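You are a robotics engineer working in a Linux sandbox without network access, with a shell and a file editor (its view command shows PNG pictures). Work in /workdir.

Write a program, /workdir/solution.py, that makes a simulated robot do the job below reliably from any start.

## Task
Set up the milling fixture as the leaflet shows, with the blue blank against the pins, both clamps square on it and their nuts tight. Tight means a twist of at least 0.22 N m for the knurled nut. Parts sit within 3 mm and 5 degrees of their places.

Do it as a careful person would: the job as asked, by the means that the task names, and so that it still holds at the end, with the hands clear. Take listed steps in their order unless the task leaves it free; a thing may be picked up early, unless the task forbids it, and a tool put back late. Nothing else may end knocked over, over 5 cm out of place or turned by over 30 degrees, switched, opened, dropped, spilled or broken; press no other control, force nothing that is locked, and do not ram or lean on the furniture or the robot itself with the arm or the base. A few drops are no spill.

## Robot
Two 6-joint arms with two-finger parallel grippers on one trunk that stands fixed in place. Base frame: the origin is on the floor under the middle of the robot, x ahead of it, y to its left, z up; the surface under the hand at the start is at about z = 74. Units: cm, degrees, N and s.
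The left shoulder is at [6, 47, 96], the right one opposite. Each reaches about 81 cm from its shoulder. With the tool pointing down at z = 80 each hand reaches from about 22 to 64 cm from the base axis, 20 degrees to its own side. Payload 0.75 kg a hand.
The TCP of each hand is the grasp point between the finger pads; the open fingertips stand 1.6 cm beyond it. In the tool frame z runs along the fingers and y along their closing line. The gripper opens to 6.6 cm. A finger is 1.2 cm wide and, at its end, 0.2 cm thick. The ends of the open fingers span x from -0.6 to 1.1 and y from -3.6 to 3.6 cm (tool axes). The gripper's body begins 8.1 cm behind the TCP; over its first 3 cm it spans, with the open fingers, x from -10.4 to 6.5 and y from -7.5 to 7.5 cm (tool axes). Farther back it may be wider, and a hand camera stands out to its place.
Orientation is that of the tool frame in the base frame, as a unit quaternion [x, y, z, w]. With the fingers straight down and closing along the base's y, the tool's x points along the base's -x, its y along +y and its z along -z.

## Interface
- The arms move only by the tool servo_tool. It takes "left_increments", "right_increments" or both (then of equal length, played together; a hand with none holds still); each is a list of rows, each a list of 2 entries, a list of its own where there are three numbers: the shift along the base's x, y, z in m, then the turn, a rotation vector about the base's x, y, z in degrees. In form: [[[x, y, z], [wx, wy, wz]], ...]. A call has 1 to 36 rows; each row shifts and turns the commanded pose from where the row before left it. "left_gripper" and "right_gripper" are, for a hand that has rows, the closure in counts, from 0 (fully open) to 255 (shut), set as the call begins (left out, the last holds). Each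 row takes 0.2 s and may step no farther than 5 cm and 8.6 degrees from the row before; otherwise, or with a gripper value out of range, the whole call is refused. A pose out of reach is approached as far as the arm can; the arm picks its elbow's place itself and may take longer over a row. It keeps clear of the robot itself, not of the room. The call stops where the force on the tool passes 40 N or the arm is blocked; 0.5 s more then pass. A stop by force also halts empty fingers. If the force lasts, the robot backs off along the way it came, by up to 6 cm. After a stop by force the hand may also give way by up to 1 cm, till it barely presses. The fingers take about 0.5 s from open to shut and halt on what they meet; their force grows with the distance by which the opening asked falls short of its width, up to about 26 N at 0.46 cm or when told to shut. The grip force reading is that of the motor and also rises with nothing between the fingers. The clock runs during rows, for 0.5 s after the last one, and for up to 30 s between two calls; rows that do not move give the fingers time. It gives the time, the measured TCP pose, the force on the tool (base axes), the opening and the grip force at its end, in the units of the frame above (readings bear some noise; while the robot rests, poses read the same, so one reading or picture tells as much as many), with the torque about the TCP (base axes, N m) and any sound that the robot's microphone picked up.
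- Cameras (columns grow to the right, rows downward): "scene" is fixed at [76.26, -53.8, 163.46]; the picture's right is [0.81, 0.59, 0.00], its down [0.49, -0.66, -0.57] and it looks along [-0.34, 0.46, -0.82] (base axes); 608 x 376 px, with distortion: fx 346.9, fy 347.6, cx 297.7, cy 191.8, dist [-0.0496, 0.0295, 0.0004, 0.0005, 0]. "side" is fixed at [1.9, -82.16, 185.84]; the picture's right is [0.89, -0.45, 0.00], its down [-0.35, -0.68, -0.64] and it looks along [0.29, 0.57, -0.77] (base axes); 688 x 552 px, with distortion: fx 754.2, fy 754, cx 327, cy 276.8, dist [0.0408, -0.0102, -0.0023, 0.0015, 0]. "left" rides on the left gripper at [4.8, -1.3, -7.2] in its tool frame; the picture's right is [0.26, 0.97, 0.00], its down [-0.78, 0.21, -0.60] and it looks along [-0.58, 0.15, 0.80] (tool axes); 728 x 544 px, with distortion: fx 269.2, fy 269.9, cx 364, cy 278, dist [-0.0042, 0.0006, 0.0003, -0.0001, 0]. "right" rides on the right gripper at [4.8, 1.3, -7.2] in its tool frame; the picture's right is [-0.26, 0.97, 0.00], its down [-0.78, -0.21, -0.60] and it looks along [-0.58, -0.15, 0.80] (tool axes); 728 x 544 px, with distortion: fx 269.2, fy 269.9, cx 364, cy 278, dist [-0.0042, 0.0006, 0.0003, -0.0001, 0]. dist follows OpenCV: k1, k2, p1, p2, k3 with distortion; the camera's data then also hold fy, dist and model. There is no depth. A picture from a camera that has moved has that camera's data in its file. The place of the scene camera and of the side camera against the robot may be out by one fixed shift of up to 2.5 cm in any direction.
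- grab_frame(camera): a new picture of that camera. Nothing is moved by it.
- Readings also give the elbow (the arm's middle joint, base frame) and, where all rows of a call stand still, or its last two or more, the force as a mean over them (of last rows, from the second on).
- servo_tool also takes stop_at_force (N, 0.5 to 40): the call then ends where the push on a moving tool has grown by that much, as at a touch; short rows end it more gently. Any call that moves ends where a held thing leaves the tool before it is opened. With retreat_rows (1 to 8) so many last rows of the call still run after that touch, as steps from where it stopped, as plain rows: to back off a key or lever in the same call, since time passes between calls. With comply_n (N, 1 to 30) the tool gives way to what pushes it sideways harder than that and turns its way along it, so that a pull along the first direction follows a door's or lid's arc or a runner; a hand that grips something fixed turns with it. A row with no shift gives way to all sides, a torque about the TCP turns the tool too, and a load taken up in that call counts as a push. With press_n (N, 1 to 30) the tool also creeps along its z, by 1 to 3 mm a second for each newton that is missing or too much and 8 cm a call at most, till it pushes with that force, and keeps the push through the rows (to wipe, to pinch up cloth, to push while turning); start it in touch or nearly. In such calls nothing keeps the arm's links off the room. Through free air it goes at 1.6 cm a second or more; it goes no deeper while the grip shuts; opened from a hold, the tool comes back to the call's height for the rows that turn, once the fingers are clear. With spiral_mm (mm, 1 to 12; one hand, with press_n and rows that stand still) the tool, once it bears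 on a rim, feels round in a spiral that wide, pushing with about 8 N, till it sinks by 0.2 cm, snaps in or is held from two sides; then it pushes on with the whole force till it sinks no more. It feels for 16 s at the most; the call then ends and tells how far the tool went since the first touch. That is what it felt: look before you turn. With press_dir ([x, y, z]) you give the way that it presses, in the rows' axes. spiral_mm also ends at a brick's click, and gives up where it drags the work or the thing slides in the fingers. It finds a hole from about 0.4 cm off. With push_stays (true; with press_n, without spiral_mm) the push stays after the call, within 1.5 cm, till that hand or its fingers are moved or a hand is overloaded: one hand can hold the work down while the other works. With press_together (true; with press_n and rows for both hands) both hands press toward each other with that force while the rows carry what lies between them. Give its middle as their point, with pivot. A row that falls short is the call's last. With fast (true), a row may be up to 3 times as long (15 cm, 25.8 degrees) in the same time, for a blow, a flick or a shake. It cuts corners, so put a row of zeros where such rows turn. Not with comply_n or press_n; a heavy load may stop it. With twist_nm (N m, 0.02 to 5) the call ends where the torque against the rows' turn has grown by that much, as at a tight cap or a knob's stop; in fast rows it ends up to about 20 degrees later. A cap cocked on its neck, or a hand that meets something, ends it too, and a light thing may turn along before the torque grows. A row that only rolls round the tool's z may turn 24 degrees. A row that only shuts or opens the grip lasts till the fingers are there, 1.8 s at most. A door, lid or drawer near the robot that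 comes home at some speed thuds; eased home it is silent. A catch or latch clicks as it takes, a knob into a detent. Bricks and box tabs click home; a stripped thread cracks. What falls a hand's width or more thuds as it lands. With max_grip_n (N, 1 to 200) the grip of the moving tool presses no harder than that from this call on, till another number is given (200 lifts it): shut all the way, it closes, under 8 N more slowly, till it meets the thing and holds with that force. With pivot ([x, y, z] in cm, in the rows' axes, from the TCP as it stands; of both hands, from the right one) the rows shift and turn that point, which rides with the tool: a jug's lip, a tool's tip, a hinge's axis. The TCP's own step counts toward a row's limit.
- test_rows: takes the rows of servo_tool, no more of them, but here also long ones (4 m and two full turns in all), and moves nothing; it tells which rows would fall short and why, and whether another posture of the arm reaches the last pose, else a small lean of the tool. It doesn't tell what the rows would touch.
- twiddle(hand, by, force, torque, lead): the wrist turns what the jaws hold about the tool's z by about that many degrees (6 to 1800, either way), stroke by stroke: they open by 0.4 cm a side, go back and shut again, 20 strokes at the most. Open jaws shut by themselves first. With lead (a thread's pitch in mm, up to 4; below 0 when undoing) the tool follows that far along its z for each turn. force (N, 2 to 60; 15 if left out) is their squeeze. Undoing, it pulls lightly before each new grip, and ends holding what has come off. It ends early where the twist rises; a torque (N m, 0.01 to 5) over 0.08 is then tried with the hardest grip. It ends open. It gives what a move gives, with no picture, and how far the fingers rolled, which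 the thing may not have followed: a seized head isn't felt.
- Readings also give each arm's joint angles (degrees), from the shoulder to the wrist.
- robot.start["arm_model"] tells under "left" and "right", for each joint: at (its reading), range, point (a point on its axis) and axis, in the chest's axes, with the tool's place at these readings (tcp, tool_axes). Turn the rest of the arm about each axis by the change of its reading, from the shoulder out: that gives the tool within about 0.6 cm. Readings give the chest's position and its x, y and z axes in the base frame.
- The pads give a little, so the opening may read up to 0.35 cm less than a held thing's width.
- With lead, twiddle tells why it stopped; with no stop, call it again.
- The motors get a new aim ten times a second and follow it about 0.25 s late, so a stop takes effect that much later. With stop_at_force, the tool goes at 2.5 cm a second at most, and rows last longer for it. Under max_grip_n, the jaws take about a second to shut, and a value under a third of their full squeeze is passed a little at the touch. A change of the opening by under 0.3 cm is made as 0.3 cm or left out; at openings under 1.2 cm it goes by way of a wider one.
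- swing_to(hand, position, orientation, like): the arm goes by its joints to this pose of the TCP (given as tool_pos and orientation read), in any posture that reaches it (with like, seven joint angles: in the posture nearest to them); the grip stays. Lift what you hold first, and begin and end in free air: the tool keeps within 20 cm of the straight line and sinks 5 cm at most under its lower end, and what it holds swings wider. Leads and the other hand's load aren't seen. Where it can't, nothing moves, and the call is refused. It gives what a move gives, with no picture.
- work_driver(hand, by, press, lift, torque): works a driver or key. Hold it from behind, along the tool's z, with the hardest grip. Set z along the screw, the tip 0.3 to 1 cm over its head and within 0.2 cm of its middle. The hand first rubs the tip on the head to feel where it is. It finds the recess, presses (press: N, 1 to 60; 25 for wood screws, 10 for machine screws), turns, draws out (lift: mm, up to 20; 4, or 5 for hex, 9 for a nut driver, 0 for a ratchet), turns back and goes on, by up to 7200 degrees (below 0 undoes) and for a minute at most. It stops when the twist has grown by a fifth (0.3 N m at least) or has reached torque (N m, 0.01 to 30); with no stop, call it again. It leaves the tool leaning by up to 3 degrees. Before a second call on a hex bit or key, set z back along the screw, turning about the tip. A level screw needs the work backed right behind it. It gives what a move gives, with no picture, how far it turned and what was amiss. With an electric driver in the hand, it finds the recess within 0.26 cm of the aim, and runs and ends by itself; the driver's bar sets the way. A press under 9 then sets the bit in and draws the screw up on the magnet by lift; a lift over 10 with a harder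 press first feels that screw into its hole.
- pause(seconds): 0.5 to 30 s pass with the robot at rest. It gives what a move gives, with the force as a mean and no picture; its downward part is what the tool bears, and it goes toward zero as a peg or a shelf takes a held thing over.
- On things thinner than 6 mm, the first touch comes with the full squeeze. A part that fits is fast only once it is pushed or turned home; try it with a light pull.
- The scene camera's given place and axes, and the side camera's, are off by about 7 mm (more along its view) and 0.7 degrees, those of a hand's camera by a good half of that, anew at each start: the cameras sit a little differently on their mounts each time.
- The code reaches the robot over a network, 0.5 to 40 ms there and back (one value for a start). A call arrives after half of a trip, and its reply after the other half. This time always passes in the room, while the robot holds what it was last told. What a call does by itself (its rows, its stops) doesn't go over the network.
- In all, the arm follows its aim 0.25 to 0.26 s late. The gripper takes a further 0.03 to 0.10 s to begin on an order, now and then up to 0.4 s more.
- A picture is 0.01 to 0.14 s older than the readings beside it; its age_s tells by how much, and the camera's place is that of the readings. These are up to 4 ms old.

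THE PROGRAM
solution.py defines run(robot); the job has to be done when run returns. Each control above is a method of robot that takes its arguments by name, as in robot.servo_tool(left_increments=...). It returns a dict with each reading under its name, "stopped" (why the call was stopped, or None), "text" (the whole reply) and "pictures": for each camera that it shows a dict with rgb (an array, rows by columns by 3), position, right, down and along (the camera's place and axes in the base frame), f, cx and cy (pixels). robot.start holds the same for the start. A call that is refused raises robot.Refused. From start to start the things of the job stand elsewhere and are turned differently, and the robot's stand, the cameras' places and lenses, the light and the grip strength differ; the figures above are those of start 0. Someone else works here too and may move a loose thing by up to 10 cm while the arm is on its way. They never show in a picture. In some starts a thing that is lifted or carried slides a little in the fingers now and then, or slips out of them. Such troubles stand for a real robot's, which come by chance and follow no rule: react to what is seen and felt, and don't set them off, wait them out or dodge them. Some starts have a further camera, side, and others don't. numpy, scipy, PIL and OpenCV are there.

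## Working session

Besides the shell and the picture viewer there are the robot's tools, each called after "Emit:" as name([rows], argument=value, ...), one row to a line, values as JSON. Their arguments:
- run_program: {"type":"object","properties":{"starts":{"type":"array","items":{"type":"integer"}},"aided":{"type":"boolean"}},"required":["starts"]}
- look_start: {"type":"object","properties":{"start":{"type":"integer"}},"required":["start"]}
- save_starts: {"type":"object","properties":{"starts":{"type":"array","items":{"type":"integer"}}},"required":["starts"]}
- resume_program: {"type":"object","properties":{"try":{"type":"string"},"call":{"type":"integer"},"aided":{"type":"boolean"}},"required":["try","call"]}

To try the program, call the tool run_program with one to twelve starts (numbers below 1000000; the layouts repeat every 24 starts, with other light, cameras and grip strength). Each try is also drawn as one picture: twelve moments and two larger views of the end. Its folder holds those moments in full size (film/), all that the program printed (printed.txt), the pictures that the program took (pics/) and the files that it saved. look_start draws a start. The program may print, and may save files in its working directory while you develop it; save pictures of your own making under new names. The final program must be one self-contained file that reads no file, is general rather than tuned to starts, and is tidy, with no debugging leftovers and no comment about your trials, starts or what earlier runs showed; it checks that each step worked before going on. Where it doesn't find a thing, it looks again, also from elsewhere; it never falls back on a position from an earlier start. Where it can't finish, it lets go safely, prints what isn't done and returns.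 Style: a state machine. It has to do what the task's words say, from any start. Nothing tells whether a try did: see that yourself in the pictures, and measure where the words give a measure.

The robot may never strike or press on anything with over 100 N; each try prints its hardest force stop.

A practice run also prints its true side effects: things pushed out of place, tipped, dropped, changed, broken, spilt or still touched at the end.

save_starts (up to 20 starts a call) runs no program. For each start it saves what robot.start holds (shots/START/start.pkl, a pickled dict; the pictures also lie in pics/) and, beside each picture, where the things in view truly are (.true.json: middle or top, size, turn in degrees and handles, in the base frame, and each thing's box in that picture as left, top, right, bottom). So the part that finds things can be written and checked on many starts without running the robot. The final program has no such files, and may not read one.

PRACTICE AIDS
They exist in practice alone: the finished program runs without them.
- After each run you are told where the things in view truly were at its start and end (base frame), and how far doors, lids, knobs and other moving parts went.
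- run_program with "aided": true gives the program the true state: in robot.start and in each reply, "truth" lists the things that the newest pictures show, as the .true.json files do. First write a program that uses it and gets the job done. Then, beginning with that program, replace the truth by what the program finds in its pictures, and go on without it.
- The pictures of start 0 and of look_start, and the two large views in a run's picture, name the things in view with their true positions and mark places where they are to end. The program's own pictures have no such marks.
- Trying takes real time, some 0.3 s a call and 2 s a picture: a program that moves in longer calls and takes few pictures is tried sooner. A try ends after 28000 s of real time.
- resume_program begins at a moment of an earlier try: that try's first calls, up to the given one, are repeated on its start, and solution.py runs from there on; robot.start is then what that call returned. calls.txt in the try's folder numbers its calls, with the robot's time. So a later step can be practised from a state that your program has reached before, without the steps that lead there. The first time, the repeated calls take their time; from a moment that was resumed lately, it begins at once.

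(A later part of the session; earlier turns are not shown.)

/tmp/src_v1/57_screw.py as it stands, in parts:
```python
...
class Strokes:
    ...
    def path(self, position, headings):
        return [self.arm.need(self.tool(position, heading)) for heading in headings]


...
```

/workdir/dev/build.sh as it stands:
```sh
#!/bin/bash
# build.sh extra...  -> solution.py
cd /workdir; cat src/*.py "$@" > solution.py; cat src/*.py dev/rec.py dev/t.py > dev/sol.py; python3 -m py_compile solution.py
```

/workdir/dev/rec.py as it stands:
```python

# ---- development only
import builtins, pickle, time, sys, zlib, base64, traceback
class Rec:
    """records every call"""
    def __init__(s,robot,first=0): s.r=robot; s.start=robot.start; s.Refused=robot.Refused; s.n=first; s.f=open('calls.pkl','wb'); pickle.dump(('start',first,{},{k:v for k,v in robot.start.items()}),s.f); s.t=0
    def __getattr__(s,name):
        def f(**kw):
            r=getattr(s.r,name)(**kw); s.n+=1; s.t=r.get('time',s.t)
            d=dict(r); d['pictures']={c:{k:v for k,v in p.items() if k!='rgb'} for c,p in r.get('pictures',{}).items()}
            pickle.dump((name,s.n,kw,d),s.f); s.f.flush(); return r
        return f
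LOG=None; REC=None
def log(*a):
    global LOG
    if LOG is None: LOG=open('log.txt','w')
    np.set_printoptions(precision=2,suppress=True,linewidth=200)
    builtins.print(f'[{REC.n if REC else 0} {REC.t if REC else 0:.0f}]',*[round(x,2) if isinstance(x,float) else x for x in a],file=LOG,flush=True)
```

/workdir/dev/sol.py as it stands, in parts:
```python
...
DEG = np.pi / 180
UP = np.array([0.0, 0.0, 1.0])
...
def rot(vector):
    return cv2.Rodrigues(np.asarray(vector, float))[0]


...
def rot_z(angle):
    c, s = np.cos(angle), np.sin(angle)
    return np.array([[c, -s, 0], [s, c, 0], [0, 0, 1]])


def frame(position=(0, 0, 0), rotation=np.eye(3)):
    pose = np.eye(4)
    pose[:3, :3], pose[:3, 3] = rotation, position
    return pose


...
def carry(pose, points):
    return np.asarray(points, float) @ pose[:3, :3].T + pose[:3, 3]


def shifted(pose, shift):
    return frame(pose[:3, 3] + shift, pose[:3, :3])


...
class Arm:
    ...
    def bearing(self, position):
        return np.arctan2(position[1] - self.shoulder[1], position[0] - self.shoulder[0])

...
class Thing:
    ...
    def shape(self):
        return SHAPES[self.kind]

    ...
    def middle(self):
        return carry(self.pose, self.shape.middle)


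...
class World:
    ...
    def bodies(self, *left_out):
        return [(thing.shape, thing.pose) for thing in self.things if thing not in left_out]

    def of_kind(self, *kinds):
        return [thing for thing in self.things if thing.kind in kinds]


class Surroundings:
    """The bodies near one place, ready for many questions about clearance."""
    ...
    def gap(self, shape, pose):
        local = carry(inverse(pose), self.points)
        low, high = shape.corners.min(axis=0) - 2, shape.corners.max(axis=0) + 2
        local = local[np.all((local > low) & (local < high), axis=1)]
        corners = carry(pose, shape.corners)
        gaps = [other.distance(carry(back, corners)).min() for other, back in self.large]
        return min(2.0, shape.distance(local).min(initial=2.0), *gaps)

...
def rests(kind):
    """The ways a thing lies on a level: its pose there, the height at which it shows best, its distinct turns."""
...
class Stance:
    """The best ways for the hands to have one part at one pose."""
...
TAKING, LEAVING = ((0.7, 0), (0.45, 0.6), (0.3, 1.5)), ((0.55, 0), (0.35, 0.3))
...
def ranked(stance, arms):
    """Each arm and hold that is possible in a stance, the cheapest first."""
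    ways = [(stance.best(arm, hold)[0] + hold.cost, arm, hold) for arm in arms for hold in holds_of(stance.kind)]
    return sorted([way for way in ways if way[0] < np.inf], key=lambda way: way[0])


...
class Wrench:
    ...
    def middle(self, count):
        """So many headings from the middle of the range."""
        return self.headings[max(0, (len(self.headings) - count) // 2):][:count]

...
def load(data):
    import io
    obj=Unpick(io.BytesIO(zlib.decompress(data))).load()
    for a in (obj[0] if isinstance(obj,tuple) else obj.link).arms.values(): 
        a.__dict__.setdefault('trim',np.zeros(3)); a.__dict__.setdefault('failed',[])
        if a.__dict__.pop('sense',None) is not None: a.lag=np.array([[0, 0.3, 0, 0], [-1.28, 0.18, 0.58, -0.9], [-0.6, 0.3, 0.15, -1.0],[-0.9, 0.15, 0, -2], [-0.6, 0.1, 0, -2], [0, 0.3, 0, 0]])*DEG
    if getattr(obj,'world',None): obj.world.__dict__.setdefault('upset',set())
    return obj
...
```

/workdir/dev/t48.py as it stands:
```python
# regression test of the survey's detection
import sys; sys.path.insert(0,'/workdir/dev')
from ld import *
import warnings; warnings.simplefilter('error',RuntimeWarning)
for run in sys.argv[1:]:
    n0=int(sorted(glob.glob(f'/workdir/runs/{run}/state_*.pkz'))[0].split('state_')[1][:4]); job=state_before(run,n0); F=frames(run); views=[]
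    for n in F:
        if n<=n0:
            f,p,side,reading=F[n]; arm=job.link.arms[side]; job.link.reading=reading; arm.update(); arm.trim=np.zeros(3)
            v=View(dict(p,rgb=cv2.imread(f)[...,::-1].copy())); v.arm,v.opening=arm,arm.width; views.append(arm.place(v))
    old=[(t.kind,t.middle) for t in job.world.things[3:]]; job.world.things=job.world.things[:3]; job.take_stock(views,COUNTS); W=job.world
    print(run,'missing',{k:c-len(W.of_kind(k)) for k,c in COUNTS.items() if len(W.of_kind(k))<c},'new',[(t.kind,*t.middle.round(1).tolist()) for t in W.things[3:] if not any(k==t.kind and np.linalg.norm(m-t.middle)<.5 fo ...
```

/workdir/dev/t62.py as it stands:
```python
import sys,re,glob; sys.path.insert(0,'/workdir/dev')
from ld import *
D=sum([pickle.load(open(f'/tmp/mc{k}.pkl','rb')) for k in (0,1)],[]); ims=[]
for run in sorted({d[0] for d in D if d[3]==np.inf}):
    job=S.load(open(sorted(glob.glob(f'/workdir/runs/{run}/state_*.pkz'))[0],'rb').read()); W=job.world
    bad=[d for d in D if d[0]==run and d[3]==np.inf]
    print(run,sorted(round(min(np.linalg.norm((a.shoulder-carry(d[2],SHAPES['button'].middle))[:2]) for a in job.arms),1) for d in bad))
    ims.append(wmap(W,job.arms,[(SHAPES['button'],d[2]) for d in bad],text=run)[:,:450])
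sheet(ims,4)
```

```bash
cd /workdir; cat src/10_arm.py; cat src/40_world.py
```

```text
# ---------------------------------------------------------------- arms

UPPER_ARM, FOREARM, HAND = np.array([5.957, 0, 30.007]), 30.0, 19.98
ELBOW_STRAIGHT = np.arctan2(UPPER_ARM[0], UPPER_ARM[2])
JOINT_LOW = np.array([-170, -95, 30, -120, 12, -165]) * DEG
JOINT_HIGH = np.array([170, 66, 165, 120, 120, 165]) * DEG
SOFTNESS = np.array([0.35, 0.17, 0.29, 1.0, 0.6, 1.0]) * DEG / 100  # how far each joint gives, per N cm
FULL_OPENING, FINGERTIP = 6.6, np.array([0.38, 0, 1.3])


def chain(shoulder, q):
    """The tool's pose, and a point on and the direction of each joint's axis."""
    base = rot_z(q[0])
    upper = base @ rot_y(q[1])
    fore = upper @ rot_y(q[2])
    rolled = fore @ rot_z(q[3])
    tool = rolled @ rot_y(q[4]) @ rot_z(q[5])
    elbow = shoulder + upper @ UPPER_ARM
    wrist = elbow + fore[:, 2] * FOREARM
    points = np.array([shoulder, shoulder, elbow, wrist, wrist, wrist])
    axes = np.array([UP, base[:, 1], base[:, 1], fore[:, 2], rolled[:, 1], tool[:, 2]])
    return frame(wrist + tool[:, 2] * HAND, tool), points, axes


def jacobian(shoulder, q):
    tool, points, axes = chain(shoulder, q)
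    return np.vstack([np.cross(axes, tool[:3, 3] - points).T, axes.T])


def joints_at(shoulder, pose):
    """The elbow-up joint angles for a tool pose, or None where it is out of reach."""
    wrist = pose[:3, 3] - pose[:3, 2] * HAND - shoulder
    upper = np.linalg.norm(UPPER_ARM)
    cos = (wrist @ wrist - upper ** 2 - FOREARM ** 2) / (2 * upper * FOREARM)
    if abs(cos) > 1:
        return None
    bend, swing = np.arccos(cos), np.arctan2(wrist[1], wrist[0])
    lift = np.arctan2(np.hypot(*wrist[:2]), wrist[2]) - np.arctan2(FOREARM * np.sin(bend), upper + FOREARM * cos)
    m = (rot_z(swing) @ rot_y(lift + bend)).T @ pose[:3, :3]
    return np.array([swing, lift - ELBOW_STRAIGHT, bend + ELBOW_STRAIGHT, np.arctan2(m[1, 2], m[0, 2]),
                     np.arccos(np.clip(m[2, 2], -1, 1)), np.arctan2(m[2, 1], -m[2, 0])])


class Arm:
    """One arm, steered by its joints. It learns how far each soft joint stays behind its command."""

    def __init__(self, link, side):
        self.link, self.side = link, side
        start = link.reading
        model, picture = start["arm_model"][side], start["pictures"][side]
        chest = np.array(start["chest position"])
        self.shoulder = np.round(chest + model["point"][1], 1)
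        tool = from_axes(chest + model["tcp"], model["tool_axes"])
        tool[:3, 3] = start[side + "_tool_pos"]
        self.nominal_mount = inverse(tool) @ camera_pose(picture)
        self.mount = self.nominal_mount.copy()
        self.offsets, self.footing, self.trim = np.zeros(6), np.eye(4), np.zeros(3)
        self.wood = None
        self.aim = tool
        self.in_step = False
        self.load = 0.0
        self.failed = []
        # Per joint, the lag by its own weight, by friction, by friction under weight, and per kg carried.
        self.lag = np.array([[0, 0.3, 0, 0], [-1.28, 0.18, 0.58, -0.9], [-0.6, 0.3, 0.15, -1.0],
                             [-0.9, 0.15, 0, -2], [-0.6, 0.1, 0, -2], [0, 0.3, 0, 0]]) * DEG
        self.lag_doubt = np.array([np.diag(np.square([0.12, 0.07, 0.07, 0.5]) * DEG ** 2)] * 6)
        self.q = None
        self.update()

    # ----- readings

    def update(self):
        """Merge the rounded readings into one set of joint angles."""
        reading, side = self.link.reading, self.side
        mirror = -1 if side == "left" else 1
        read = np.array(reading[side + "_joint angles"])[[0, 1, 3, 4, 5, 6]] * [mirror, 1, 1, mirror, 1, mirror] * DEG
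        tool = from_quaternion(reading[side + "_tool_pos"], reading[side + "_orientation"])
        weight = 1 / np.r_[[0.008] * 3, [0.04 * DEG] * 3]
        design = np.vstack([jacobian(self.shoulder, read) * weight[:, None], np.eye(6) / (0.03 * DEG)])
        miss = np.r_[twist(chain(self.shoulder, read)[0], tool) * weight, np.zeros(6)]
        self.q = read + np.linalg.lstsq(design, miss, rcond=None)[0]
        self.width = reading[side + "_width"]
        self.torque = reading[side + "_ft_torque"][2]

    def pose_at(self, q):
        return shifted(self.footing @ chain(self.shoulder, q + self.offsets)[0], self.trim)

    @property
    def pose(self):
        return self.pose_at(self.q)

    def solve(self, pose, slack=0.0):
        """The joint readings that put the tool truly at a pose, or None."""
        q = joints_at(self.shoulder, inverse(self.footing) @ shifted(pose, -self.trim))
        if q is None:
            return None
        q = q - self.offsets
        return q if np.all((q > JOINT_LOW - slack) & (q < JOINT_HIGH + slack)) else None

    def need(self, pose, slack=6 * DEG):
        q = self.solve(pose, slack)
        if q is None:
            raise Trouble(f"a pose is out of the {self.side} arm's reach")
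        return q

    def bearing(self, position):
        return np.arctan2(position[1] - self.shoulder[1], position[0] - self.shoulder[0])

    # ----- the lag of the joints

    def levers(self, q, sense):
        tool, points, axes = chain(self.shoulder, q)
        masses = np.array([points[2], points[3], tool[:3, 3] - 11 * tool[:3, 2], tool[:3, 3]])
        lever = -np.cross(axes[None], masses[:, None] - points[None])[..., 2]
        lever[0, 2:] = lever[1, 3:] = 0
        own = np.array([0.9, 0.6, 1.0, 0]) @ lever / [1, 100, 55, 12, 12, 12]
        carried = self.load * lever[3] / [1, 55, 35, 20, 20, 20]
        return np.stack([own, sense, sense * np.abs(own + 0.7 * carried), carried], axis=1)

    def lag_at(self, q, sense):
        return (self.levers(q, sense) * self.lag).sum(axis=1)

    def learn_lag(self, sense, slid):
        seen = joints_at(self.shoulder, self.aim) - self.q
        for j, x in enumerate(self.levers(self.q, sense)):
            if slid[j]:
                spread = self.lag_doubt[j] @ x
                gain = spread / (x @ spread + (0.25 * DEG) ** 2)
                self.lag[j] += gain * np.clip(seen[j] - x @ self.lag[j], -0.8 * DEG, 0.8 * DEG)
                self.lag_doubt[j] -= np.outer(gain, spread)

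    # ----- commands

    def servo(self, rows, **options):
        return self.link.call("servo_tool", **{self.side + "_increments": rows}, **options)

    def send(self, commands, rest=0, **options):
        """Play commanded joint angles as rows, rounded as the robot takes them so that no error adds up."""
        rows = []
        for q in commands:
            step = twist(self.aim, chain(self.shoulder, q)[0])
            count = int(max(np.linalg.norm(step[:3]) / 4.9, np.linalg.norm(step[3:]) / (8.5 * DEG))) + 1
            shift, turn = (step[:3] / count / 100).round(4), (step[3:] / count / DEG).round(2)
            rows += [[shift.tolist(), turn.tolist()]] * count
            self.aim = twisted(self.aim, count * np.r_[100 * shift, DEG * turn])
        rows += [[[0, 0, 0], [0, 0, 0]]] * rest
        for first in range(0, len(rows), 36):
            reply = self.servo(rows[first:first + 36], **options)
            reason = reply["stopped"] or next((text for name, text in reply.items() if "out of reach" in name), None)
            if reason:
                self.in_step = False
                raise Stopped(reason)

    def get_in_step(self):
        """Give the arm an absolute command, so that the commanded pose is known again."""
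        self.aim = chain(self.shoulder, self.q + self.lag_at(self.q, np.zeros(6)))[0]
        self.link.call("swing_to", hand=self.side, position=list(self.aim[:3, 3]), orientation=to_quaternion(self.aim),
                       like=list(self.link.reading[self.side + "_joint angles"]))
        self.in_step = True

    def follow(self, path, free=True, **options):
        """Go through joint readings, one a row, each commanded ahead by the lag."""
        if not self.in_step:
            self.get_in_step()
        start, commands, last, sense = self.q, [], self.q, np.zeros(6)
        for q in path:
            moves = np.abs(q - last) > 0.06 * DEG
            sense, last = np.where(moves, np.sign(q - last), sense), np.where(moves, q, last)
            commands.append(q + self.lag_at(q, sense))
        self.send(commands, **options)
        if free:
            self.learn_lag(sense, (self.q - start) * sense > 0.5 * DEG)

    def way(self, start, pose, pace, straight):
        """Joint readings, one a row, that lead from others to a pose: straight for the tool, or even in the joints."""
        first, goal = self.pose_at(start), self.need(pose)
        step = twist(first, pose)
        turn = max(np.linalg.norm(step[3:]), np.abs(goal - start).max())
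        rows = max(np.linalg.norm(step[:3]) / pace, turn / (min(pace, 4) * 2 * DEG))
        count = int(rows) + (2 if rows > 0.6 else 1) + (rows > 3)
        speeds = np.minimum(np.minimum(np.arange(1, count + 1) * 0.55, np.arange(count, 0, -1) * 0.35), 1)
        fractions = np.cumsum(speeds) / speeds.sum()
        if straight:
            return [self.need(twisted(first, step * fraction), 15 * DEG) for fraction in fractions]
        return [start + (goal - start) * fraction for fraction in fractions]

    def swing(self, pose, pace=4.0, **options):
        self.follow(self.way(self.q, pose, pace, False), **options)

    def line(self, pose, pace=1.5, **options):
        self.follow(self.way(self.q, pose, pace, True), **options)

    def raised(self, pose, height, back=0.0):
        """A pose lifted to a height, and drawn toward the shoulder by at least so much or until it is in reach."""
        inward = unit((self.shoulder - pose[:3, 3]) * [1, 1, 0])
        for more in np.arange(0, 12, 0.5):
            result = shifted(pose, max(0, height - pose[2, 3]) * UP + (back + more) * inward)
            if self.solve(result, 3 * DEG) is not None:
                return result
        return shifted(pose, max(0, height - pose[2, 3]) * UP)

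    def push(self, pose, force):
        """Go to a pose at which something stops the tool, and on by as much as the joints give under a force."""
        q = self.need(pose)
        self.line(self.pose_at(q + SOFTNESS * (force @ jacobian(self.shoulder, q)[:3])), 0.5, free=False)

    def settle(self, pose, within, tries=2):
        """Aim anew until the fingertips are within so much of their place along each base axis."""
        for _ in range(tries):
            if np.all(np.abs(carry(pose, FINGERTIP) - carry(self.pose, FINGERTIP)) < within):
                break
            self.follow([self.need(pose)], free=False)

    def opened(self, opening):
        """The option that sets the fingers as a call begins."""
        return {self.side + "_gripper": round(float(np.clip(255 * (1 - opening / FULL_OPENING), 0, 255)))}

    def grip(self, opening):
        self.send([], rest=1, **self.opened(opening))

    def press(self, force, stroke=None, **options):
        """Let the robot push the tool down, then on along a stroke; the commanded pose is then no longer known."""
        rows = [[[0, 0, 0], [0, 0, 0]]] * 2
        if stroke is not None:
            count = int(np.linalg.norm(stroke) / 0.6) + 1
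            rows = rows * 3 + [[list(stroke / count / 100), [0, 0, 0]]] * count
        self.in_step = False
        self.servo(rows, press_n=force, press_dir=[0, 0, -1], **options)

    # ----- the hand's camera

    def adjust(self, errors):
        """Take on the errors of the joints' readings, of the camera's mount and of the shoulder's place."""
        self.offsets, self.mount = errors[:6], twisted(self.nominal_mount, errors[6:12])
        self.footing = moved(np.eye(4), np.r_[errors[12:], 0], self.shoulder)

    def true_camera(self, nominal):
        return self.pose_at(joints_at(self.shoulder, nominal @ inverse(self.nominal_mount))) @ self.mount

    def look(self):
        time.sleep(0.25)
        view = View(self.link.picture(self.side))
        view.arm, view.opening = self, self.width
        return self.place(view)

    def place(self, view):
        """Give a picture the pose that the best known errors imply."""
        view.pose = self.true_camera(view.nominal)
        view.tool = view.pose @ inverse(self.mount)
        view.fingers = fingers_at(view.tool, view.opening)
        return view


class Link:
    """Passes calls to the robot and keeps both arms' readings fresh."""

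    def __init__(self, robot):
        self.robot, self.reading = robot, robot.start
        self.arms = {side: Arm(self, side) for side in ("left", "right")}

    def call(self, name, **arguments):
        try:
            self.reading = getattr(self.robot, name)(**arguments)
        except self.robot.Refused as refusal:
            raise Trouble(f"{name} was refused: {refusal}") from refusal
        for arm in self.arms.values():
            arm.update()
        return self.reading

    def picture(self, camera):
        return self.robot.grab_frame(camera=camera)["pictures"][camera]


# ---------------------------------------------------------------- the world as known

PEGS = ("button", "pin", "post")
HEIGHTS = {"button": 2.6, "pin": 3.6, "post": 3.8, "blank": 1.2, "clamp": 1.2, "washer": 0.4, "nut": 1.7}
WIDTHS = {"button": 1.4, "pin": 1.4, "post": 1.4, "blank": 3.8, "clamp": 2.4, "washer": 2.2, "nut": 3.0}
MASSES = {"blank": 0.5, "clamp": 0.17, "nut": 0.07}
PERIODS = {"blank": np.pi, "clamp": 2 * np.pi}
CLAMP_SEAT, WASHER_SEAT, NUT_SEAT, STUD_HEIGHT = 2.4, 3.6, 4.0, 4.9


@dataclass(eq=False)
class Thing:
    kind: str
    pose: np.ndarray

    @property
    def shape(self):
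        return SHAPES[self.kind]

    @property
    def middle(self):
        return carry(self.pose, self.shape.middle)


def overlap(one, other):
    """Whether two things would take up the same room; a shank in a hole or a ring on a stud does not count."""
    def within(a, b):
        corners = a.shape.corners[a.shape.corners[:, 2] > (SHANK - 0.1 if a.kind in PEGS else -9)]
        core = carry(a.pose, corners.mean(axis=0) + 0.6 * (corners - corners.mean(axis=0)))
        return (b.shape.distance(carry(inverse(b.pose), core)) < 0).any()

    return "stud" not in (one.kind, other.kind) and (within(one, other) or within(other, one))


@dataclass(eq=False)
class Place:
    """Where a part is to rest; so far above that it meets the rim of a hole or stud, and so far it is let go."""
    pose: np.ndarray
    entry: float = 0.0
    release: float = 0.0
    hole: int = -1


def on_axis(part, place, share=0.7):
    return np.linalg.norm((part.pose - place.pose)[:2, 3]) < 0.3 * share


def sits(part, place, share=0.57):
    """Whether a part rests in a place, within a share of the 3 mm and 5 degrees that the job allows."""
    off = inverse(place.pose) @ part.pose
    turn = wrap(np.arctan2(off[1, 0], off[0, 0]), PERIODS[part.kind]) if part.kind in PERIODS else 0
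    return on_axis(part, place, share) and abs(off[2, 3]) < 0.25 and abs(turn) < 5 * DEG * share


def in_hole(plate, hole):
    return Place(plate @ frame(HOLES[hole] - SHANK * UP), SHANK, 0.35, hole)


def leaflet_steps(plate):
    """The kinds of part in the leaflet's order, each with its place."""
    steps = [(kind, in_hole(plate, hole))
             for kind, holes in zip(PEGS, (BUTTON_HOLES, PIN_HOLES, POST_HOLES)) for hole in holes]
    steps.append(("blank", Place(plate @ frame([-2.4, -0.2, 1.2]))))
    for kind, height, release in (("clamp", CLAMP_SEAT, 0.0), ("washer", WASHER_SEAT, 0.62), ("nut", NUT_SEAT, 0.5)):
        steps += [(kind, Place(plate @ frame(HOLES[hole] + height * UP), STUD_HEIGHT - height, release))
                  for hole in STUD_HOLES]
    return steps


class World:
    """The bench and the things on it."""

    def __init__(self, plate):
        self.plate, self.bench = plate, plate[2, 3] - PLATE_HEIGHT
        self.things = [Thing("plate", plate), *[Thing("stud", plate @ frame(HOLES[hole])) for hole in STUD_HOLES]]
        self.outline = None
        self.upset = set()  # the kinds of which a part has been lost, and may have tumbled

    def margin(self, point):
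        """How far within the bench's edge a point lies."""
        return cv2.pointPolygonTest(self.outline, (float(point[0]), float(point[1])), True)

    def occupied(self, thing):
        return any(overlap(thing, other) for other in self.things)

    def bodies(self, *left_out):
        return [(thing.shape, thing.pose) for thing in self.things if thing not in left_out]

    def of_kind(self, *kinds):
        return [thing for thing in self.things if thing.kind in kinds]


class Surroundings:
    """The bodies near one place, ready for many questions about clearance."""

    def __init__(self, bodies, place, reach=26):
        near = [(shape, pose) for shape, pose in bodies if shape.distance(carry(inverse(pose), place)) < reach]
        self.points = np.vstack([np.zeros((0, 3)), *[carry(pose, shape.skin) for shape, pose in near]])
        self.large = [(shape, inverse(pose)) for shape, pose in near if shape.radius > 3]

    def gap(self, shape, pose):
        local = carry(inverse(pose), self.points)
        low, high = shape.corners.min(axis=0) - 2, shape.corners.max(axis=0) + 2
        local = local[np.all((local > low) & (local < high), axis=1)]
        corners = carry(pose, shape.corners)
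        gaps = [other.distance(carry(back, corners)).min() for other, back in self.large]
        return min(2.0, shape.distance(local).min(initial=2.0), *gaps)

    def hand_gap(self, tool, *openings):
        """The least gap of the fingers at some openings, or that of the palm less a margin."""
        fingers = [finger for opening in openings for finger in fingers_at(tool, opening)]
        return min(self.gap(PALM, tool) - 0.3, *[self.gap(*finger) for finger in fingers])
```

```bash
cd /workdir; python3 dev/t62.py; grep -n "PALM\|FINGERS\|def fingers_at" -A6 src/30_shapes.py | head -60
```

```text
046_start80 [np.float64(42.5)]
046_start81 [np.float64(66.1), np.float64(66.9), np.float64(71.1), np.float64(71.4), np.float64(74.3), np.float64(74.5), np.float64(75.0)]
046_start82 [np.float64(64.0), np.float64(68.7), np.float64(71.6), np.float64(71.7), np.float64(71.7), np.float64(72.4), np.float64(73.4), np.float64(73.6), np.float64(74.1), np.float64(75.7), np.float64(76.5)]
046_start84 [np.float64(71.6)]
046_start86 [np.float64(71.3), np.float64(73.7), np.float64(74.8), np.float64(75.1)]
046_start87 [np.float64(61.8), np.float64(70.9), np.float64(71.8), np.float64(72.8)]
046_start88 [np.float64(61.0), np.float64(65.3), np.float64(68.6), np.float64(71.6), np.float64(72.0), np.float64(73.3), np.float64(73.4), np.float64(73.5)]
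046_start89 [np.float64(67.8), np.float64(68.2), np.float64(68.2), np.float64(68.8), np.float64(68.9), np.float64(69.2), np.float64(69.8), np.float64(70.0), np.float64(70.4), np.float64(70.7), np.float64(72.2), np.float64(73.2), np.float64(73.3), np.float64(73.6)]
047_start103 [np.float64(34.8)]
047_start96 [np.float64(57.6)]
047_start97 [np.float64(59.2)]
047_start98 [np.float64(32.2), np.float64(57.3)]
175:FINGERS, PALM = {side: finger_shape(side) for side in (1, -1)}, palm_shape()
176-
177-
178:def fingers_at(tool, opening):
179:    return [(FINGERS[side], tool @ frame([0, side * opening / 2, 0])) for side in FINGERS]
180-
181-
182-# ---------------------------------------------------------------- fitting shapes to pictures
183-
184-def edge_field(view):
185-    """Per pixel, how clear an edge runs through it, as a vector at twice the angle of the edge's normal."""
```

View /tmp/m.png

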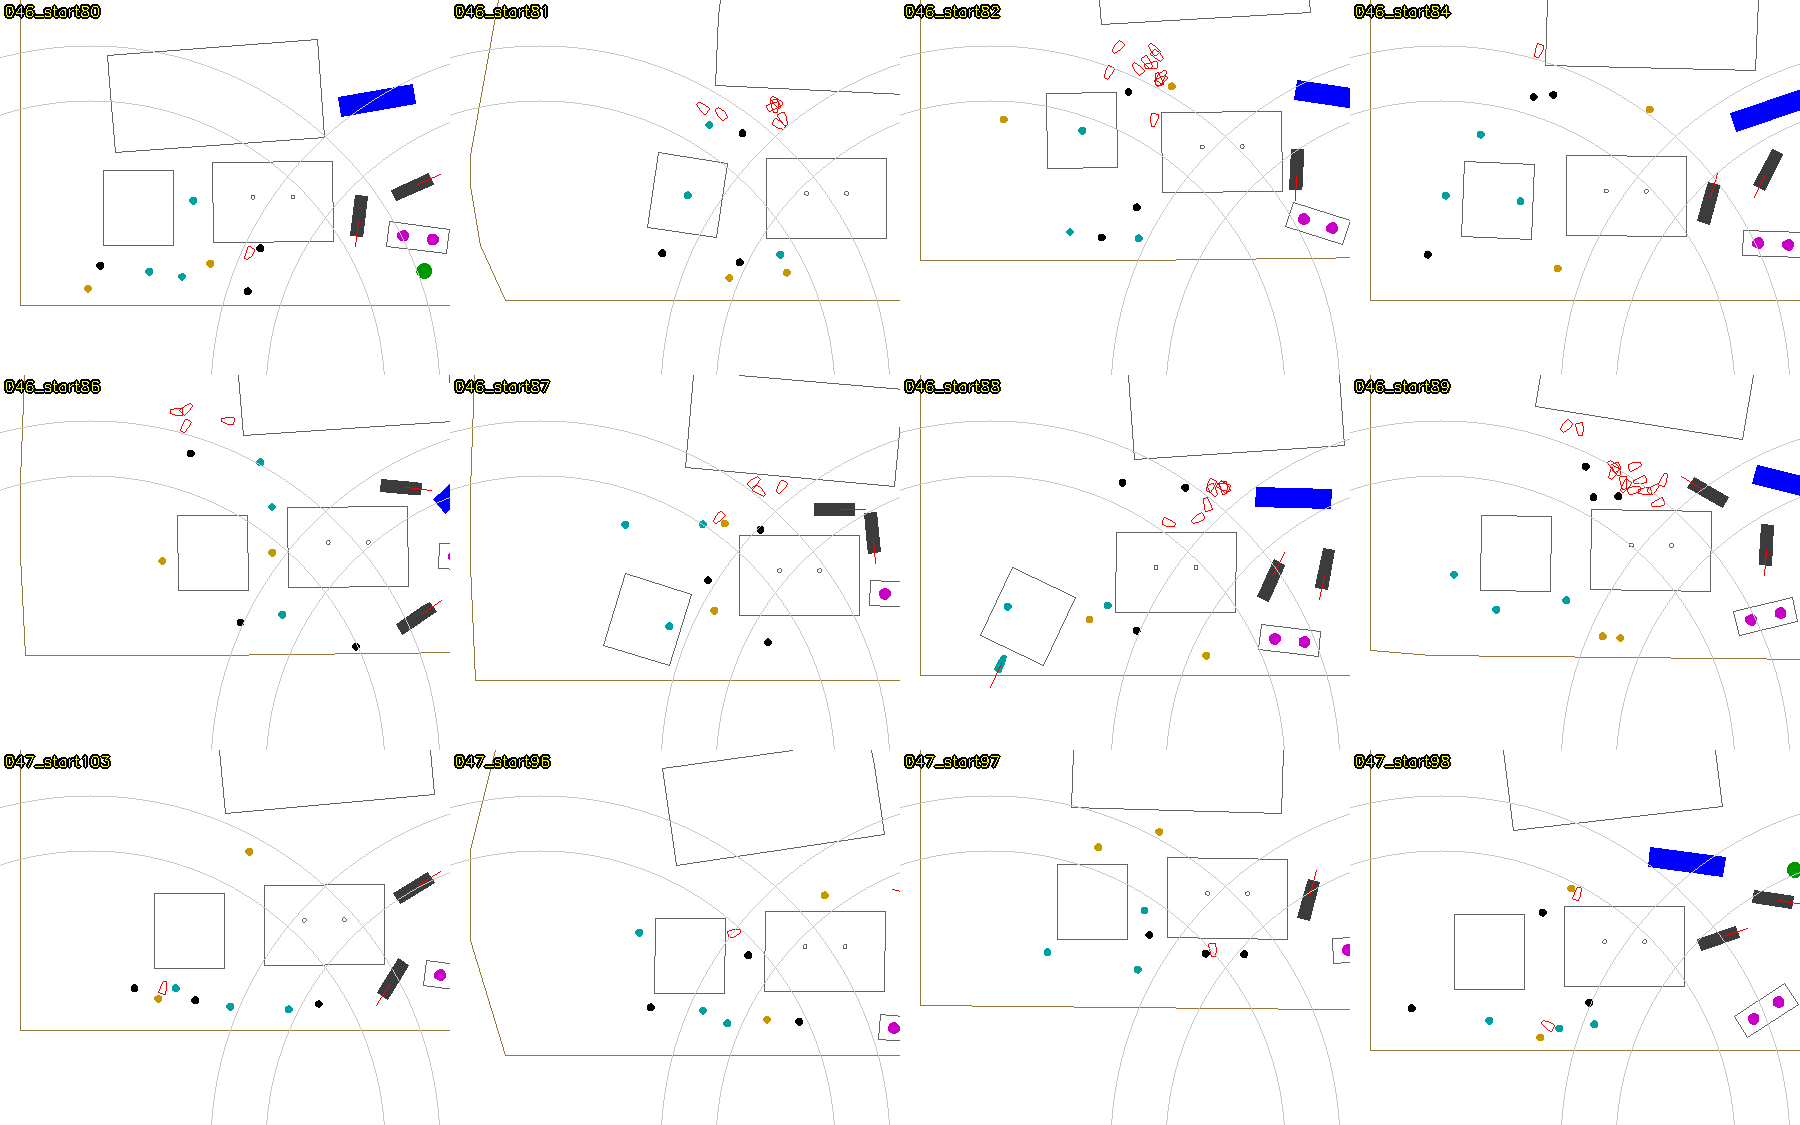

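```bash
cd /workdir; cat dev/t60.py; python3 dev/t60.py | cut -c1-200; sed -n '/^def palm_shape/,/^FINGERS/p' src/30_shapes.py; grep -n '"clamp"\|def clamp' -A8 src/30_shapes.py | head -40
```

```text
import re,glob,sys
for f in sorted(glob.glob('/workdir/runs/0*/log.txt')):
    run=f.split('/')[-2]
    if run[:3] not in sys.argv[1:]: continue
    blocks=re.split(r'\n(?=\[\d+ \d+\] =====)',open(f).read())
    for i,b in enumerate(blocks[1:],1):
        h=b.split('\n')[0]
        m=re.search(r'\[(\d+) \d+\] ===== (\d+|DRAG) (\w+) (\[.*?\])',h)
        why='slip' if 'left the tool' in b or 'left the fingers' in b else 'moved' if re.search(r'(pick|drag) -> SEARCH',b) and (m[2]!='DRAG' or ' press' not in b) else None
        if why:
            s=re.findall(r'search -> \w+ \[.*?\] (.*)',b)
            print(why,run,m[1],m[2],m[3],m[4],'->',re.sub(r"'\w+', ",'',s[0][:110]) if s else None)
def palm_shape():
    """The gripper behind its fingers: rail, camera, bracket and motor."""
    shape = Shape().solid(box((-3, 3.5), (-7.5, 7.5), (-11, -7.3))).solid(box((3.5, 6.8), (-3, 3), (-11, -6.3)))
    return shape.solid(box((-10.4, 0), (-3, 3), (-15, -9))).solid(box((-4.5, 5), (-4.5, 4.5), (-24, -11)))


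SHAPES = {
    "button": peg_shape(2.6, 0.06),
    "pin": peg_shape(3.6, 0.2),
    "post": peg_shape(3.8, 0.06),
    "blank": Shape(0.4).block((-1.9, 1.9), (-7.5, 7.5), (0, 1.2)),
    "clamp": clamp_shape(),
    "washer": Shape().barrel(1.1, 0, 0.4).rim(1.1, 0.38).rim(1.1, 0.02).rim(0.44, 0.38),
    "nut": nut_shape(),
    "stud": Shape().barrel(0.39, 0, 4.85).rim(0.39, 4.85),
    "stand": Shape(0.7).block((-7, 7), (-7.5, 7.5), (0, 2.2)),
    "board": board_shape(),
    "plate": plate_shape(),
    "leaflet": leaflet_shape(),
}
FINGERS, PALM = {side: finger_shape(side) for side in (1, -1)}, palm_shape()
114:def clamp_shape():
115-    """A strap clamp, its slot on the z axis and its nose toward -x."""
116-    side = np.array([[-2.8, 0, 0], [5.2, 0, 0], [5.2, 0, 1.2], [-1.5, 0, 1.2], [-2.8, 0, 0.5]])
117-    slot = circle(0.475, 1.2, 16)
118-    slot[:, 0] += 0.25 * np.sign(slot[:, 0])
119-    return Shape(0.25).prism(side - [0, 1.2, 0], side + [0, 1.2, 0]).loop(slot).loop(slot * [1, 1, 0])
120-
121-
122-def finger_shape(side):
--
166:    "clamp": clamp_shape(),
167-    "washer": Shape().barrel(1.1, 0, 0.4).rim(1.1, 0.38).rim(1.1, 0.02).rim(0.44, 0.38),
168-    "nut": nut_shape(),
169-    "stud": Shape().barrel(0.39, 0, 4.85).rim(0.39, 4.85),
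170-    "stand": Shape(0.7).block((-7, 7), (-7.5, 7.5), (0, 2.2)),
171-    "board": board_shape(),
172-    "plate": plate_shape(),
173-    "leaflet": leaflet_shape(),
174-}
```

```bash
cd /workdir; python3 dev/t60.py 023 026 030 032 035 045 046 047 048 | sort | cut -c1-190
```

```text
moved 023_start27 58 0 button [32.73 12.02 75.38] -> [(29.0, 3.7, 75.4), (54.6, 31.2, 75.5), (27.0, 12.8, 74.7)]
moved 023_start32 58 0 button [35.47 12.94 75.36] -> [(26.8, 15.4, 75.4), (31.9, 45.0, 75.4), (29.9, 15.5, 74.7)]
moved 026_start36 249 9 clamp [31.38 -1.19 74.56] -> [(51.0, -18.7, 74.6), (28.1, 3.5, 74.6)]
moved 026_start39 56 0 button [53.96  2.94 75.29] -> [(43.8, 13.4, 75.3), (31.5, 1.4, 75.3), (57.4, -2.3, 74.6)]
moved 026_start41 494 14 nut [ 55.53 -38.75  74.82] -> [(51.5, -32.0, 75.0)]
moved 026_start42 58 0 button [28.21 -9.42 75.34] -> [(33.1, 8.5, 75.3), (60.3, 23.2, 75.4), (27.3, -14.9, 74.7)]
moved 030_start48 108 2 button [33.55 24.81 75.26] -> [(39.3, 30.2, 74.7)]
moved 030_start49 591 9 clamp [38.97 -6.05 74.48] -> [(59.1, -31.5, 74.6), (45.3, 0.6, 74.4)]
moved 032_start61 508 14 nut [ 47.7  -35.19  74.82] -> [(53.3, -35.1, 74.8)]
moved 035_start69 90 1 button [59.01 17.23 75.4 ] -> [(46.6, 48.9, 75.4), (60.4, 24.9, 74.8)]
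moved 046_start80 103 2 button [31.86 44.94 75.34] -> [(33.4, 54.7, 74.7)]
moved 046_start84 66 0 button [66.01 24.37 75.41] -> [(34.0, 49.4, 75.4), (65.6, 28.3, 75.4), (57.9, 20.2, 74.7)]
moved 046_start89 64 0 button [60.78 11.36 75.34] -> [(60.5, 16.3, 75.4), (66.7, 17.8, 75.4), (64.5, 16.0, 74.7)]
moved 046_start91 242 DRAG blank [ 69.87 -28.32  74.6 ] -> [(71.8, -20.8, 74.6)]
moved 047_start92 64 0 button [ 61.67 -17.21  75.43] -> [(32.3, 27.0, 75.3), (48.4, 11.3, 74.7), (55.3, -14.2, 74.9)]
moved 047_start93 82 1 button [58.97 17.27 75.4 ] -> [(46.6, 48.9, 75.5), (62.5, 26.5, 74.8)]
moved 048_start112 98 2 button [63.41 20.52 75.35] -> [(55.4, 16.2, 74.7)]
moved 048_start113 64 0 button [60.78 11.39 75.43] -> [(60.6, 16.3, 75.4), (66.7, 17.9, 75.4), (65.1, 3.2, 74.8)]
moved 048_start117 317 10 clamp [28.98 -6.06 74.62] -> [(35.2, -3.3, 74.6)]
moved 048_start118 64 0 button [37.89  6.85 75.28] -> [(36.5, 20.1, 75.3), (39.7, 1.7, 74.6), (32.5, 15.2, 74.7)]
moved 048_start119 62 0 button [43.15 12.99 75.35] -> [(43.0, 36.1, 75.3), (39.9, 25.5, 75.4), (37.4, 15.6, 74.7)]
moved 048_start140 64 0 button [ 61.65 -17.19  75.41] -> [(32.1, 27.0, 75.3), (48.3, 11.3, 74.7), (59.0, -10.2, 74.8)]
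slip 026_start40 170 5 pin [33.92  1.56 74.74] -> [(29.8, 5.8, 74.7)]
slip 030_start44 297 9 clamp [ 59.24 -25.65  74.64] -> [(41.1, -37.2, 74.6), (59.3, -25.6, 74.6)]
slip 030_start46 259 9 clamp [33.86 -6.02 74.49] -> [(63.6, -16.5, 74.5), (34.4, -6.0, 74.6)]
slip 030_start46 352 13 nut [ 51.62 -23.29  74.79] -> [(56.8, -44.5, 74.7)]
slip 032_start61 188 8 blank [ 54.81 -22.32  74.58] -> [(55.6, -23.7, 74.5)]
slip 032_start61 219 8 blank [31.54  1.3  74.56] -> [(30.5, -1.4, 74.6)]
slip 032_start61 276 9 clamp [31.51 -3.49 74.53] -> [(52.3, -14.6, 74.6), (31.2, -3.9, 74.6)]
slip 035_start69 277 8 blank [ 67.58 -20.02  74.67] -> [(54.7, -3.2, 74.6)]
slip 046_start81 286 10 clamp [ 41.49 -36.84  74.53] -> [(44.0, -36.6, 74.5)]
slip 047_start103 385 13 nut [ 57.47 -26.64  74.84] -> [(50.2, -42.0, 74.8), (57.5, -26.5, 74.7)]
slip 047_start92 574 14 nut [ 50.3  -51.86  74.92] -> [(50.2, -51.8, 74.9)]
slip 047_start93 123 2 button [31.43  6.31 74.83] -> [(34.7, 6.6, 74.8)]
slip 047_start95 356 8 blank [ 65.55 -24.89  74.5 ] -> [(66.1, -24.9, 74.5)]
slip 047_start99 301 10 clamp [ 45.03 -14.19  74.57] -> [(42.9, -15.1, 74.5)]
slip 048_start116 249 9 clamp [ 59.18 -25.67  74.63] -> [(41.0, -37.2, 74.7), (62.0, -27.6, 74.6)]
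slip 048_start116 470 14 nut [ 50.21 -51.81  74.85] -> None
slip 048_start121 292 10 clamp [ 59.11 -31.41  74.6 ] -> [(58.8, -31.4, 74.6)]
```

```bash
cd /workdir; cat > dev/t66.py <<'E'
# MC: what would a clamp used as a rake solve?
import sys,re,glob; sys.path.insert(0,'/workdir/dev')
from ld import *
D=sum([pickle.load(open(f'/tmp/mc{k}.pkl','rb')) for k in (0,1)],[]); k=int(sys.argv[1])
def desc(T): return f"h{np.arctan2(-T[0,1],T[1,1])/DEG:.0f} l{np.arctan2(-T[2,0],-T[2,2])/DEG:.0f}"
for run,i,pose,c in [d for d in D if d[3]==np.inf][k::2]:
    job=S.load(open(sorted(glob.glob(f'/workdir/runs/{run}/state_*.pkz'))[0],'rb').read()); W=job.world; peg=W.things[i]; peg.pose=pose
    for t,(kind,pl) in zip([t for t in W.things if t.kind=='button' and t is not peg],job.steps): t.pose=pl.pose
    arm=min(job.arms,key=lambda a:np.linalg.norm(a.shoulder-peg.middle)); dist=np.linalg.norm((arm.shoulder-peg.middle)[:2]); t0=time.time()
    if ranked(Stance(W,peg,pose,TAKING),job.arms): print(run,f'{dist:.0f} free now'); continue
    bare=[t for t in W.things if t.kind in('plate','stud','leaflet','stand','board','button')]; keep=W.things; W.things=bare
    ok=ranked(Stance(W,peg,pose,TAKING),job.arms); W.things=keep
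    clamp=W.of_kind('clamp')[0]; res=[]; reach=0
    around=Surroundings(W.bodies(peg),peg.middle); inward=arm.bearing(peg.middle)+np.pi
    for sw in (0,20,-20,40,-40,60,-60):
        foot=frame([*peg.middle[:2],W.bench],rot_z(inward+sw*DEG)); d=foot[:3,0]
        back=-((carry(peg.pose,peg.shape.corners)-peg.middle)@d).min()+1.0
        for turn in ((0,90,0),(0,-90,0)):
          for e in (0,np.pi):
            r=frame(rotation=rot_z(e)@rot(np.multiply(turn,DEG)))@frame(-clamp.shape.middle); p=foot@frame([-back,0,4.35])@r
            if around.gap(clamp.shape,p)<0.3: continue
            ways=[w for w in ranked(Stance(W,clamp,p,LEAVING),job.arms) if not w[2].lying]
            if not ways: continue
            reach+=1
            for L in (3,5,7,9,12):
                if min(around.gap(peg.shape,shifted(peg.pose,d*s+.1*UP)) for s in np.arange(1,L+.1))<.3: break
                across=foot@frame([L,0,0],rot_z(np.pi/2))@rests('button')[-1][0]
                n=sum(bool(ranked(Stance(W,peg,q,TAKING),[arm])) for q in (across,shifted(peg.pose,d*L)))
                if n==2: res.append((sw,L)); break
            break
          else: continue
          break
    print(run,f'{dist:.0f}','clearing helps' if ok else '', 'starts',reach,res,f'{time.time()-t0:.0f}s',flush=True)
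E
(timeout 560 python3 dev/t66.py 0 > /tmp/a0.txt 2>&1 & timeout 560 python3 dev/t66.py 1 > /tmp/a1.txt 2>&1; wait); cat /tmp/a0.txt /tmp/a1.txt | sort
```

```text
046_start80 43 free now
046_start81 66 clearing helps starts 5 [(0, 3), (-20, 3), (-40, 3)] 1s
046_start81 67 clearing helps starts 5 [(40, 3)] 1s
046_start81 71  starts 2 [(0, 5), (20, 5)] 1s
046_start81 71  starts 4 [(20, 5), (60, 7)] 2s
046_start81 74  starts 0 [] 0s
046_start81 74  starts 0 [] 0s
046_start81 75  starts 0 [] 0s
046_start82 64  starts 2 [] 0s
046_start82 69  starts 4 [] 0s
046_start82 72  starts 1 [(0, 3)] 0s
046_start82 72  starts 3 [(0, 3), (20, 3), (-20, 5)] 1s
046_start82 72 clearing helps starts 3 [(0, 3), (-20, 3)] 1s
046_start82 72 clearing helps starts 3 [(0, 3), (20, 12), (-20, 3)] 1s
046_start82 73  starts 0 [] 0s
046_start82 74  starts 0 [] 0s
046_start82 74  starts 0 [] 0s
046_start82 76  starts 0 [] 0s
046_start82 77  starts 0 [] 0s
046_start84 72  starts 0 [] 0s
046_start86 71  starts 3 [(0, 3), (20, 3), (-20, 3)] 0s
046_start86 74  starts 0 [] 0s
046_start86 75  starts 0 [] 0s
046_start86 75  starts 0 [] 0s
046_start87 62 clearing helps starts 5 [(0, 5)] 1s
046_start87 71  starts 3 [(0, 3), (20, 3), (-20, 3)] 1s
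046_start87 72 clearing helps starts 0 [] 0s
046_start87 73  starts 0 [] 0s
046_start88 61  starts 7 [(-60, 5)] 2s
046_start88 65  starts 6 [(-60, 5)] 2s
046_start88 69  starts 4 [(-20, 3), (-40, 3)] 1s
046_start88 72  starts 1 [(0, 5)] 0s
046_start88 72  starts 2 [(0, 3), (-20, 3)] 1s
046_start88 73  starts 0 [] 0s
046_start88 73  starts 0 [] 0s
046_start88 73  starts 0 [] 0s
046_start89 68  starts 5 [(-40, 12)] 2s
046_start89 68  starts 5 [(-40, 3)] 1s
046_start89 68  starts 5 [(0, 3), (-20, 3), (-40, 3)] 1s
046_start89 69  starts 3 [(0, 3), (20, 3), (-20, 3)] 1s
046_start89 69  starts 3 [] 0s
046_start89 69  starts 3 [] 1s
046_start89 70  starts 3 [(-20, 3)] 1s
046_start89 70  starts 3 [(0, 3), (20, 3), (-20, 3)] 1s
046_start89 70 free now
046_start89 71  starts 3 [] 1s
046_start89 72  starts 1 [(0, 5)] 0s
046_start89 73  starts 0 [] 0s
046_start89 73  starts 0 [] 0s
046_start89 74  starts 0 [] 0s
047_start103 35 clearing helps starts 4 [] 1s
047_start96 58  starts 5 [(40, 5)] 2s
047_start97 59 free now
047_start98 32 clearing helps starts 3 [(60, 5)] 1s
047_start98 57 clearing helps starts 3 [] 1s
```

```bash
cd /workdir; awk 'length>120' src/*.py; bash dev/build.sh dev/rec.py dev/t.py; (cd dev; timeout 280 python3 dry.py 013_start0 2>&1 | tail -5) ; timeout 280 python3 dev/t48.py 032_start60 2>&1 | tail -5; bash dev/build.sh dev/rec.py dev/t.py dev/hook.py; tail -4 solution.py
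```

```text
013_start0 14s sim 574 buR25 buR18 buL45(5) piR18 piL18 piL45 poR18 poR18 blR25 clR10 clR0 waR0 waR0 nuR0 [r308] nuR0 [r308]
032_start60 missing {} new []
    except Exception as e: log(traceback.format_exc()); builtins.print('CRASH',repr(e)[:100])
def run(robot):
    global REC
    REC=Rec(robot); hook(); go(Job(REC))
```

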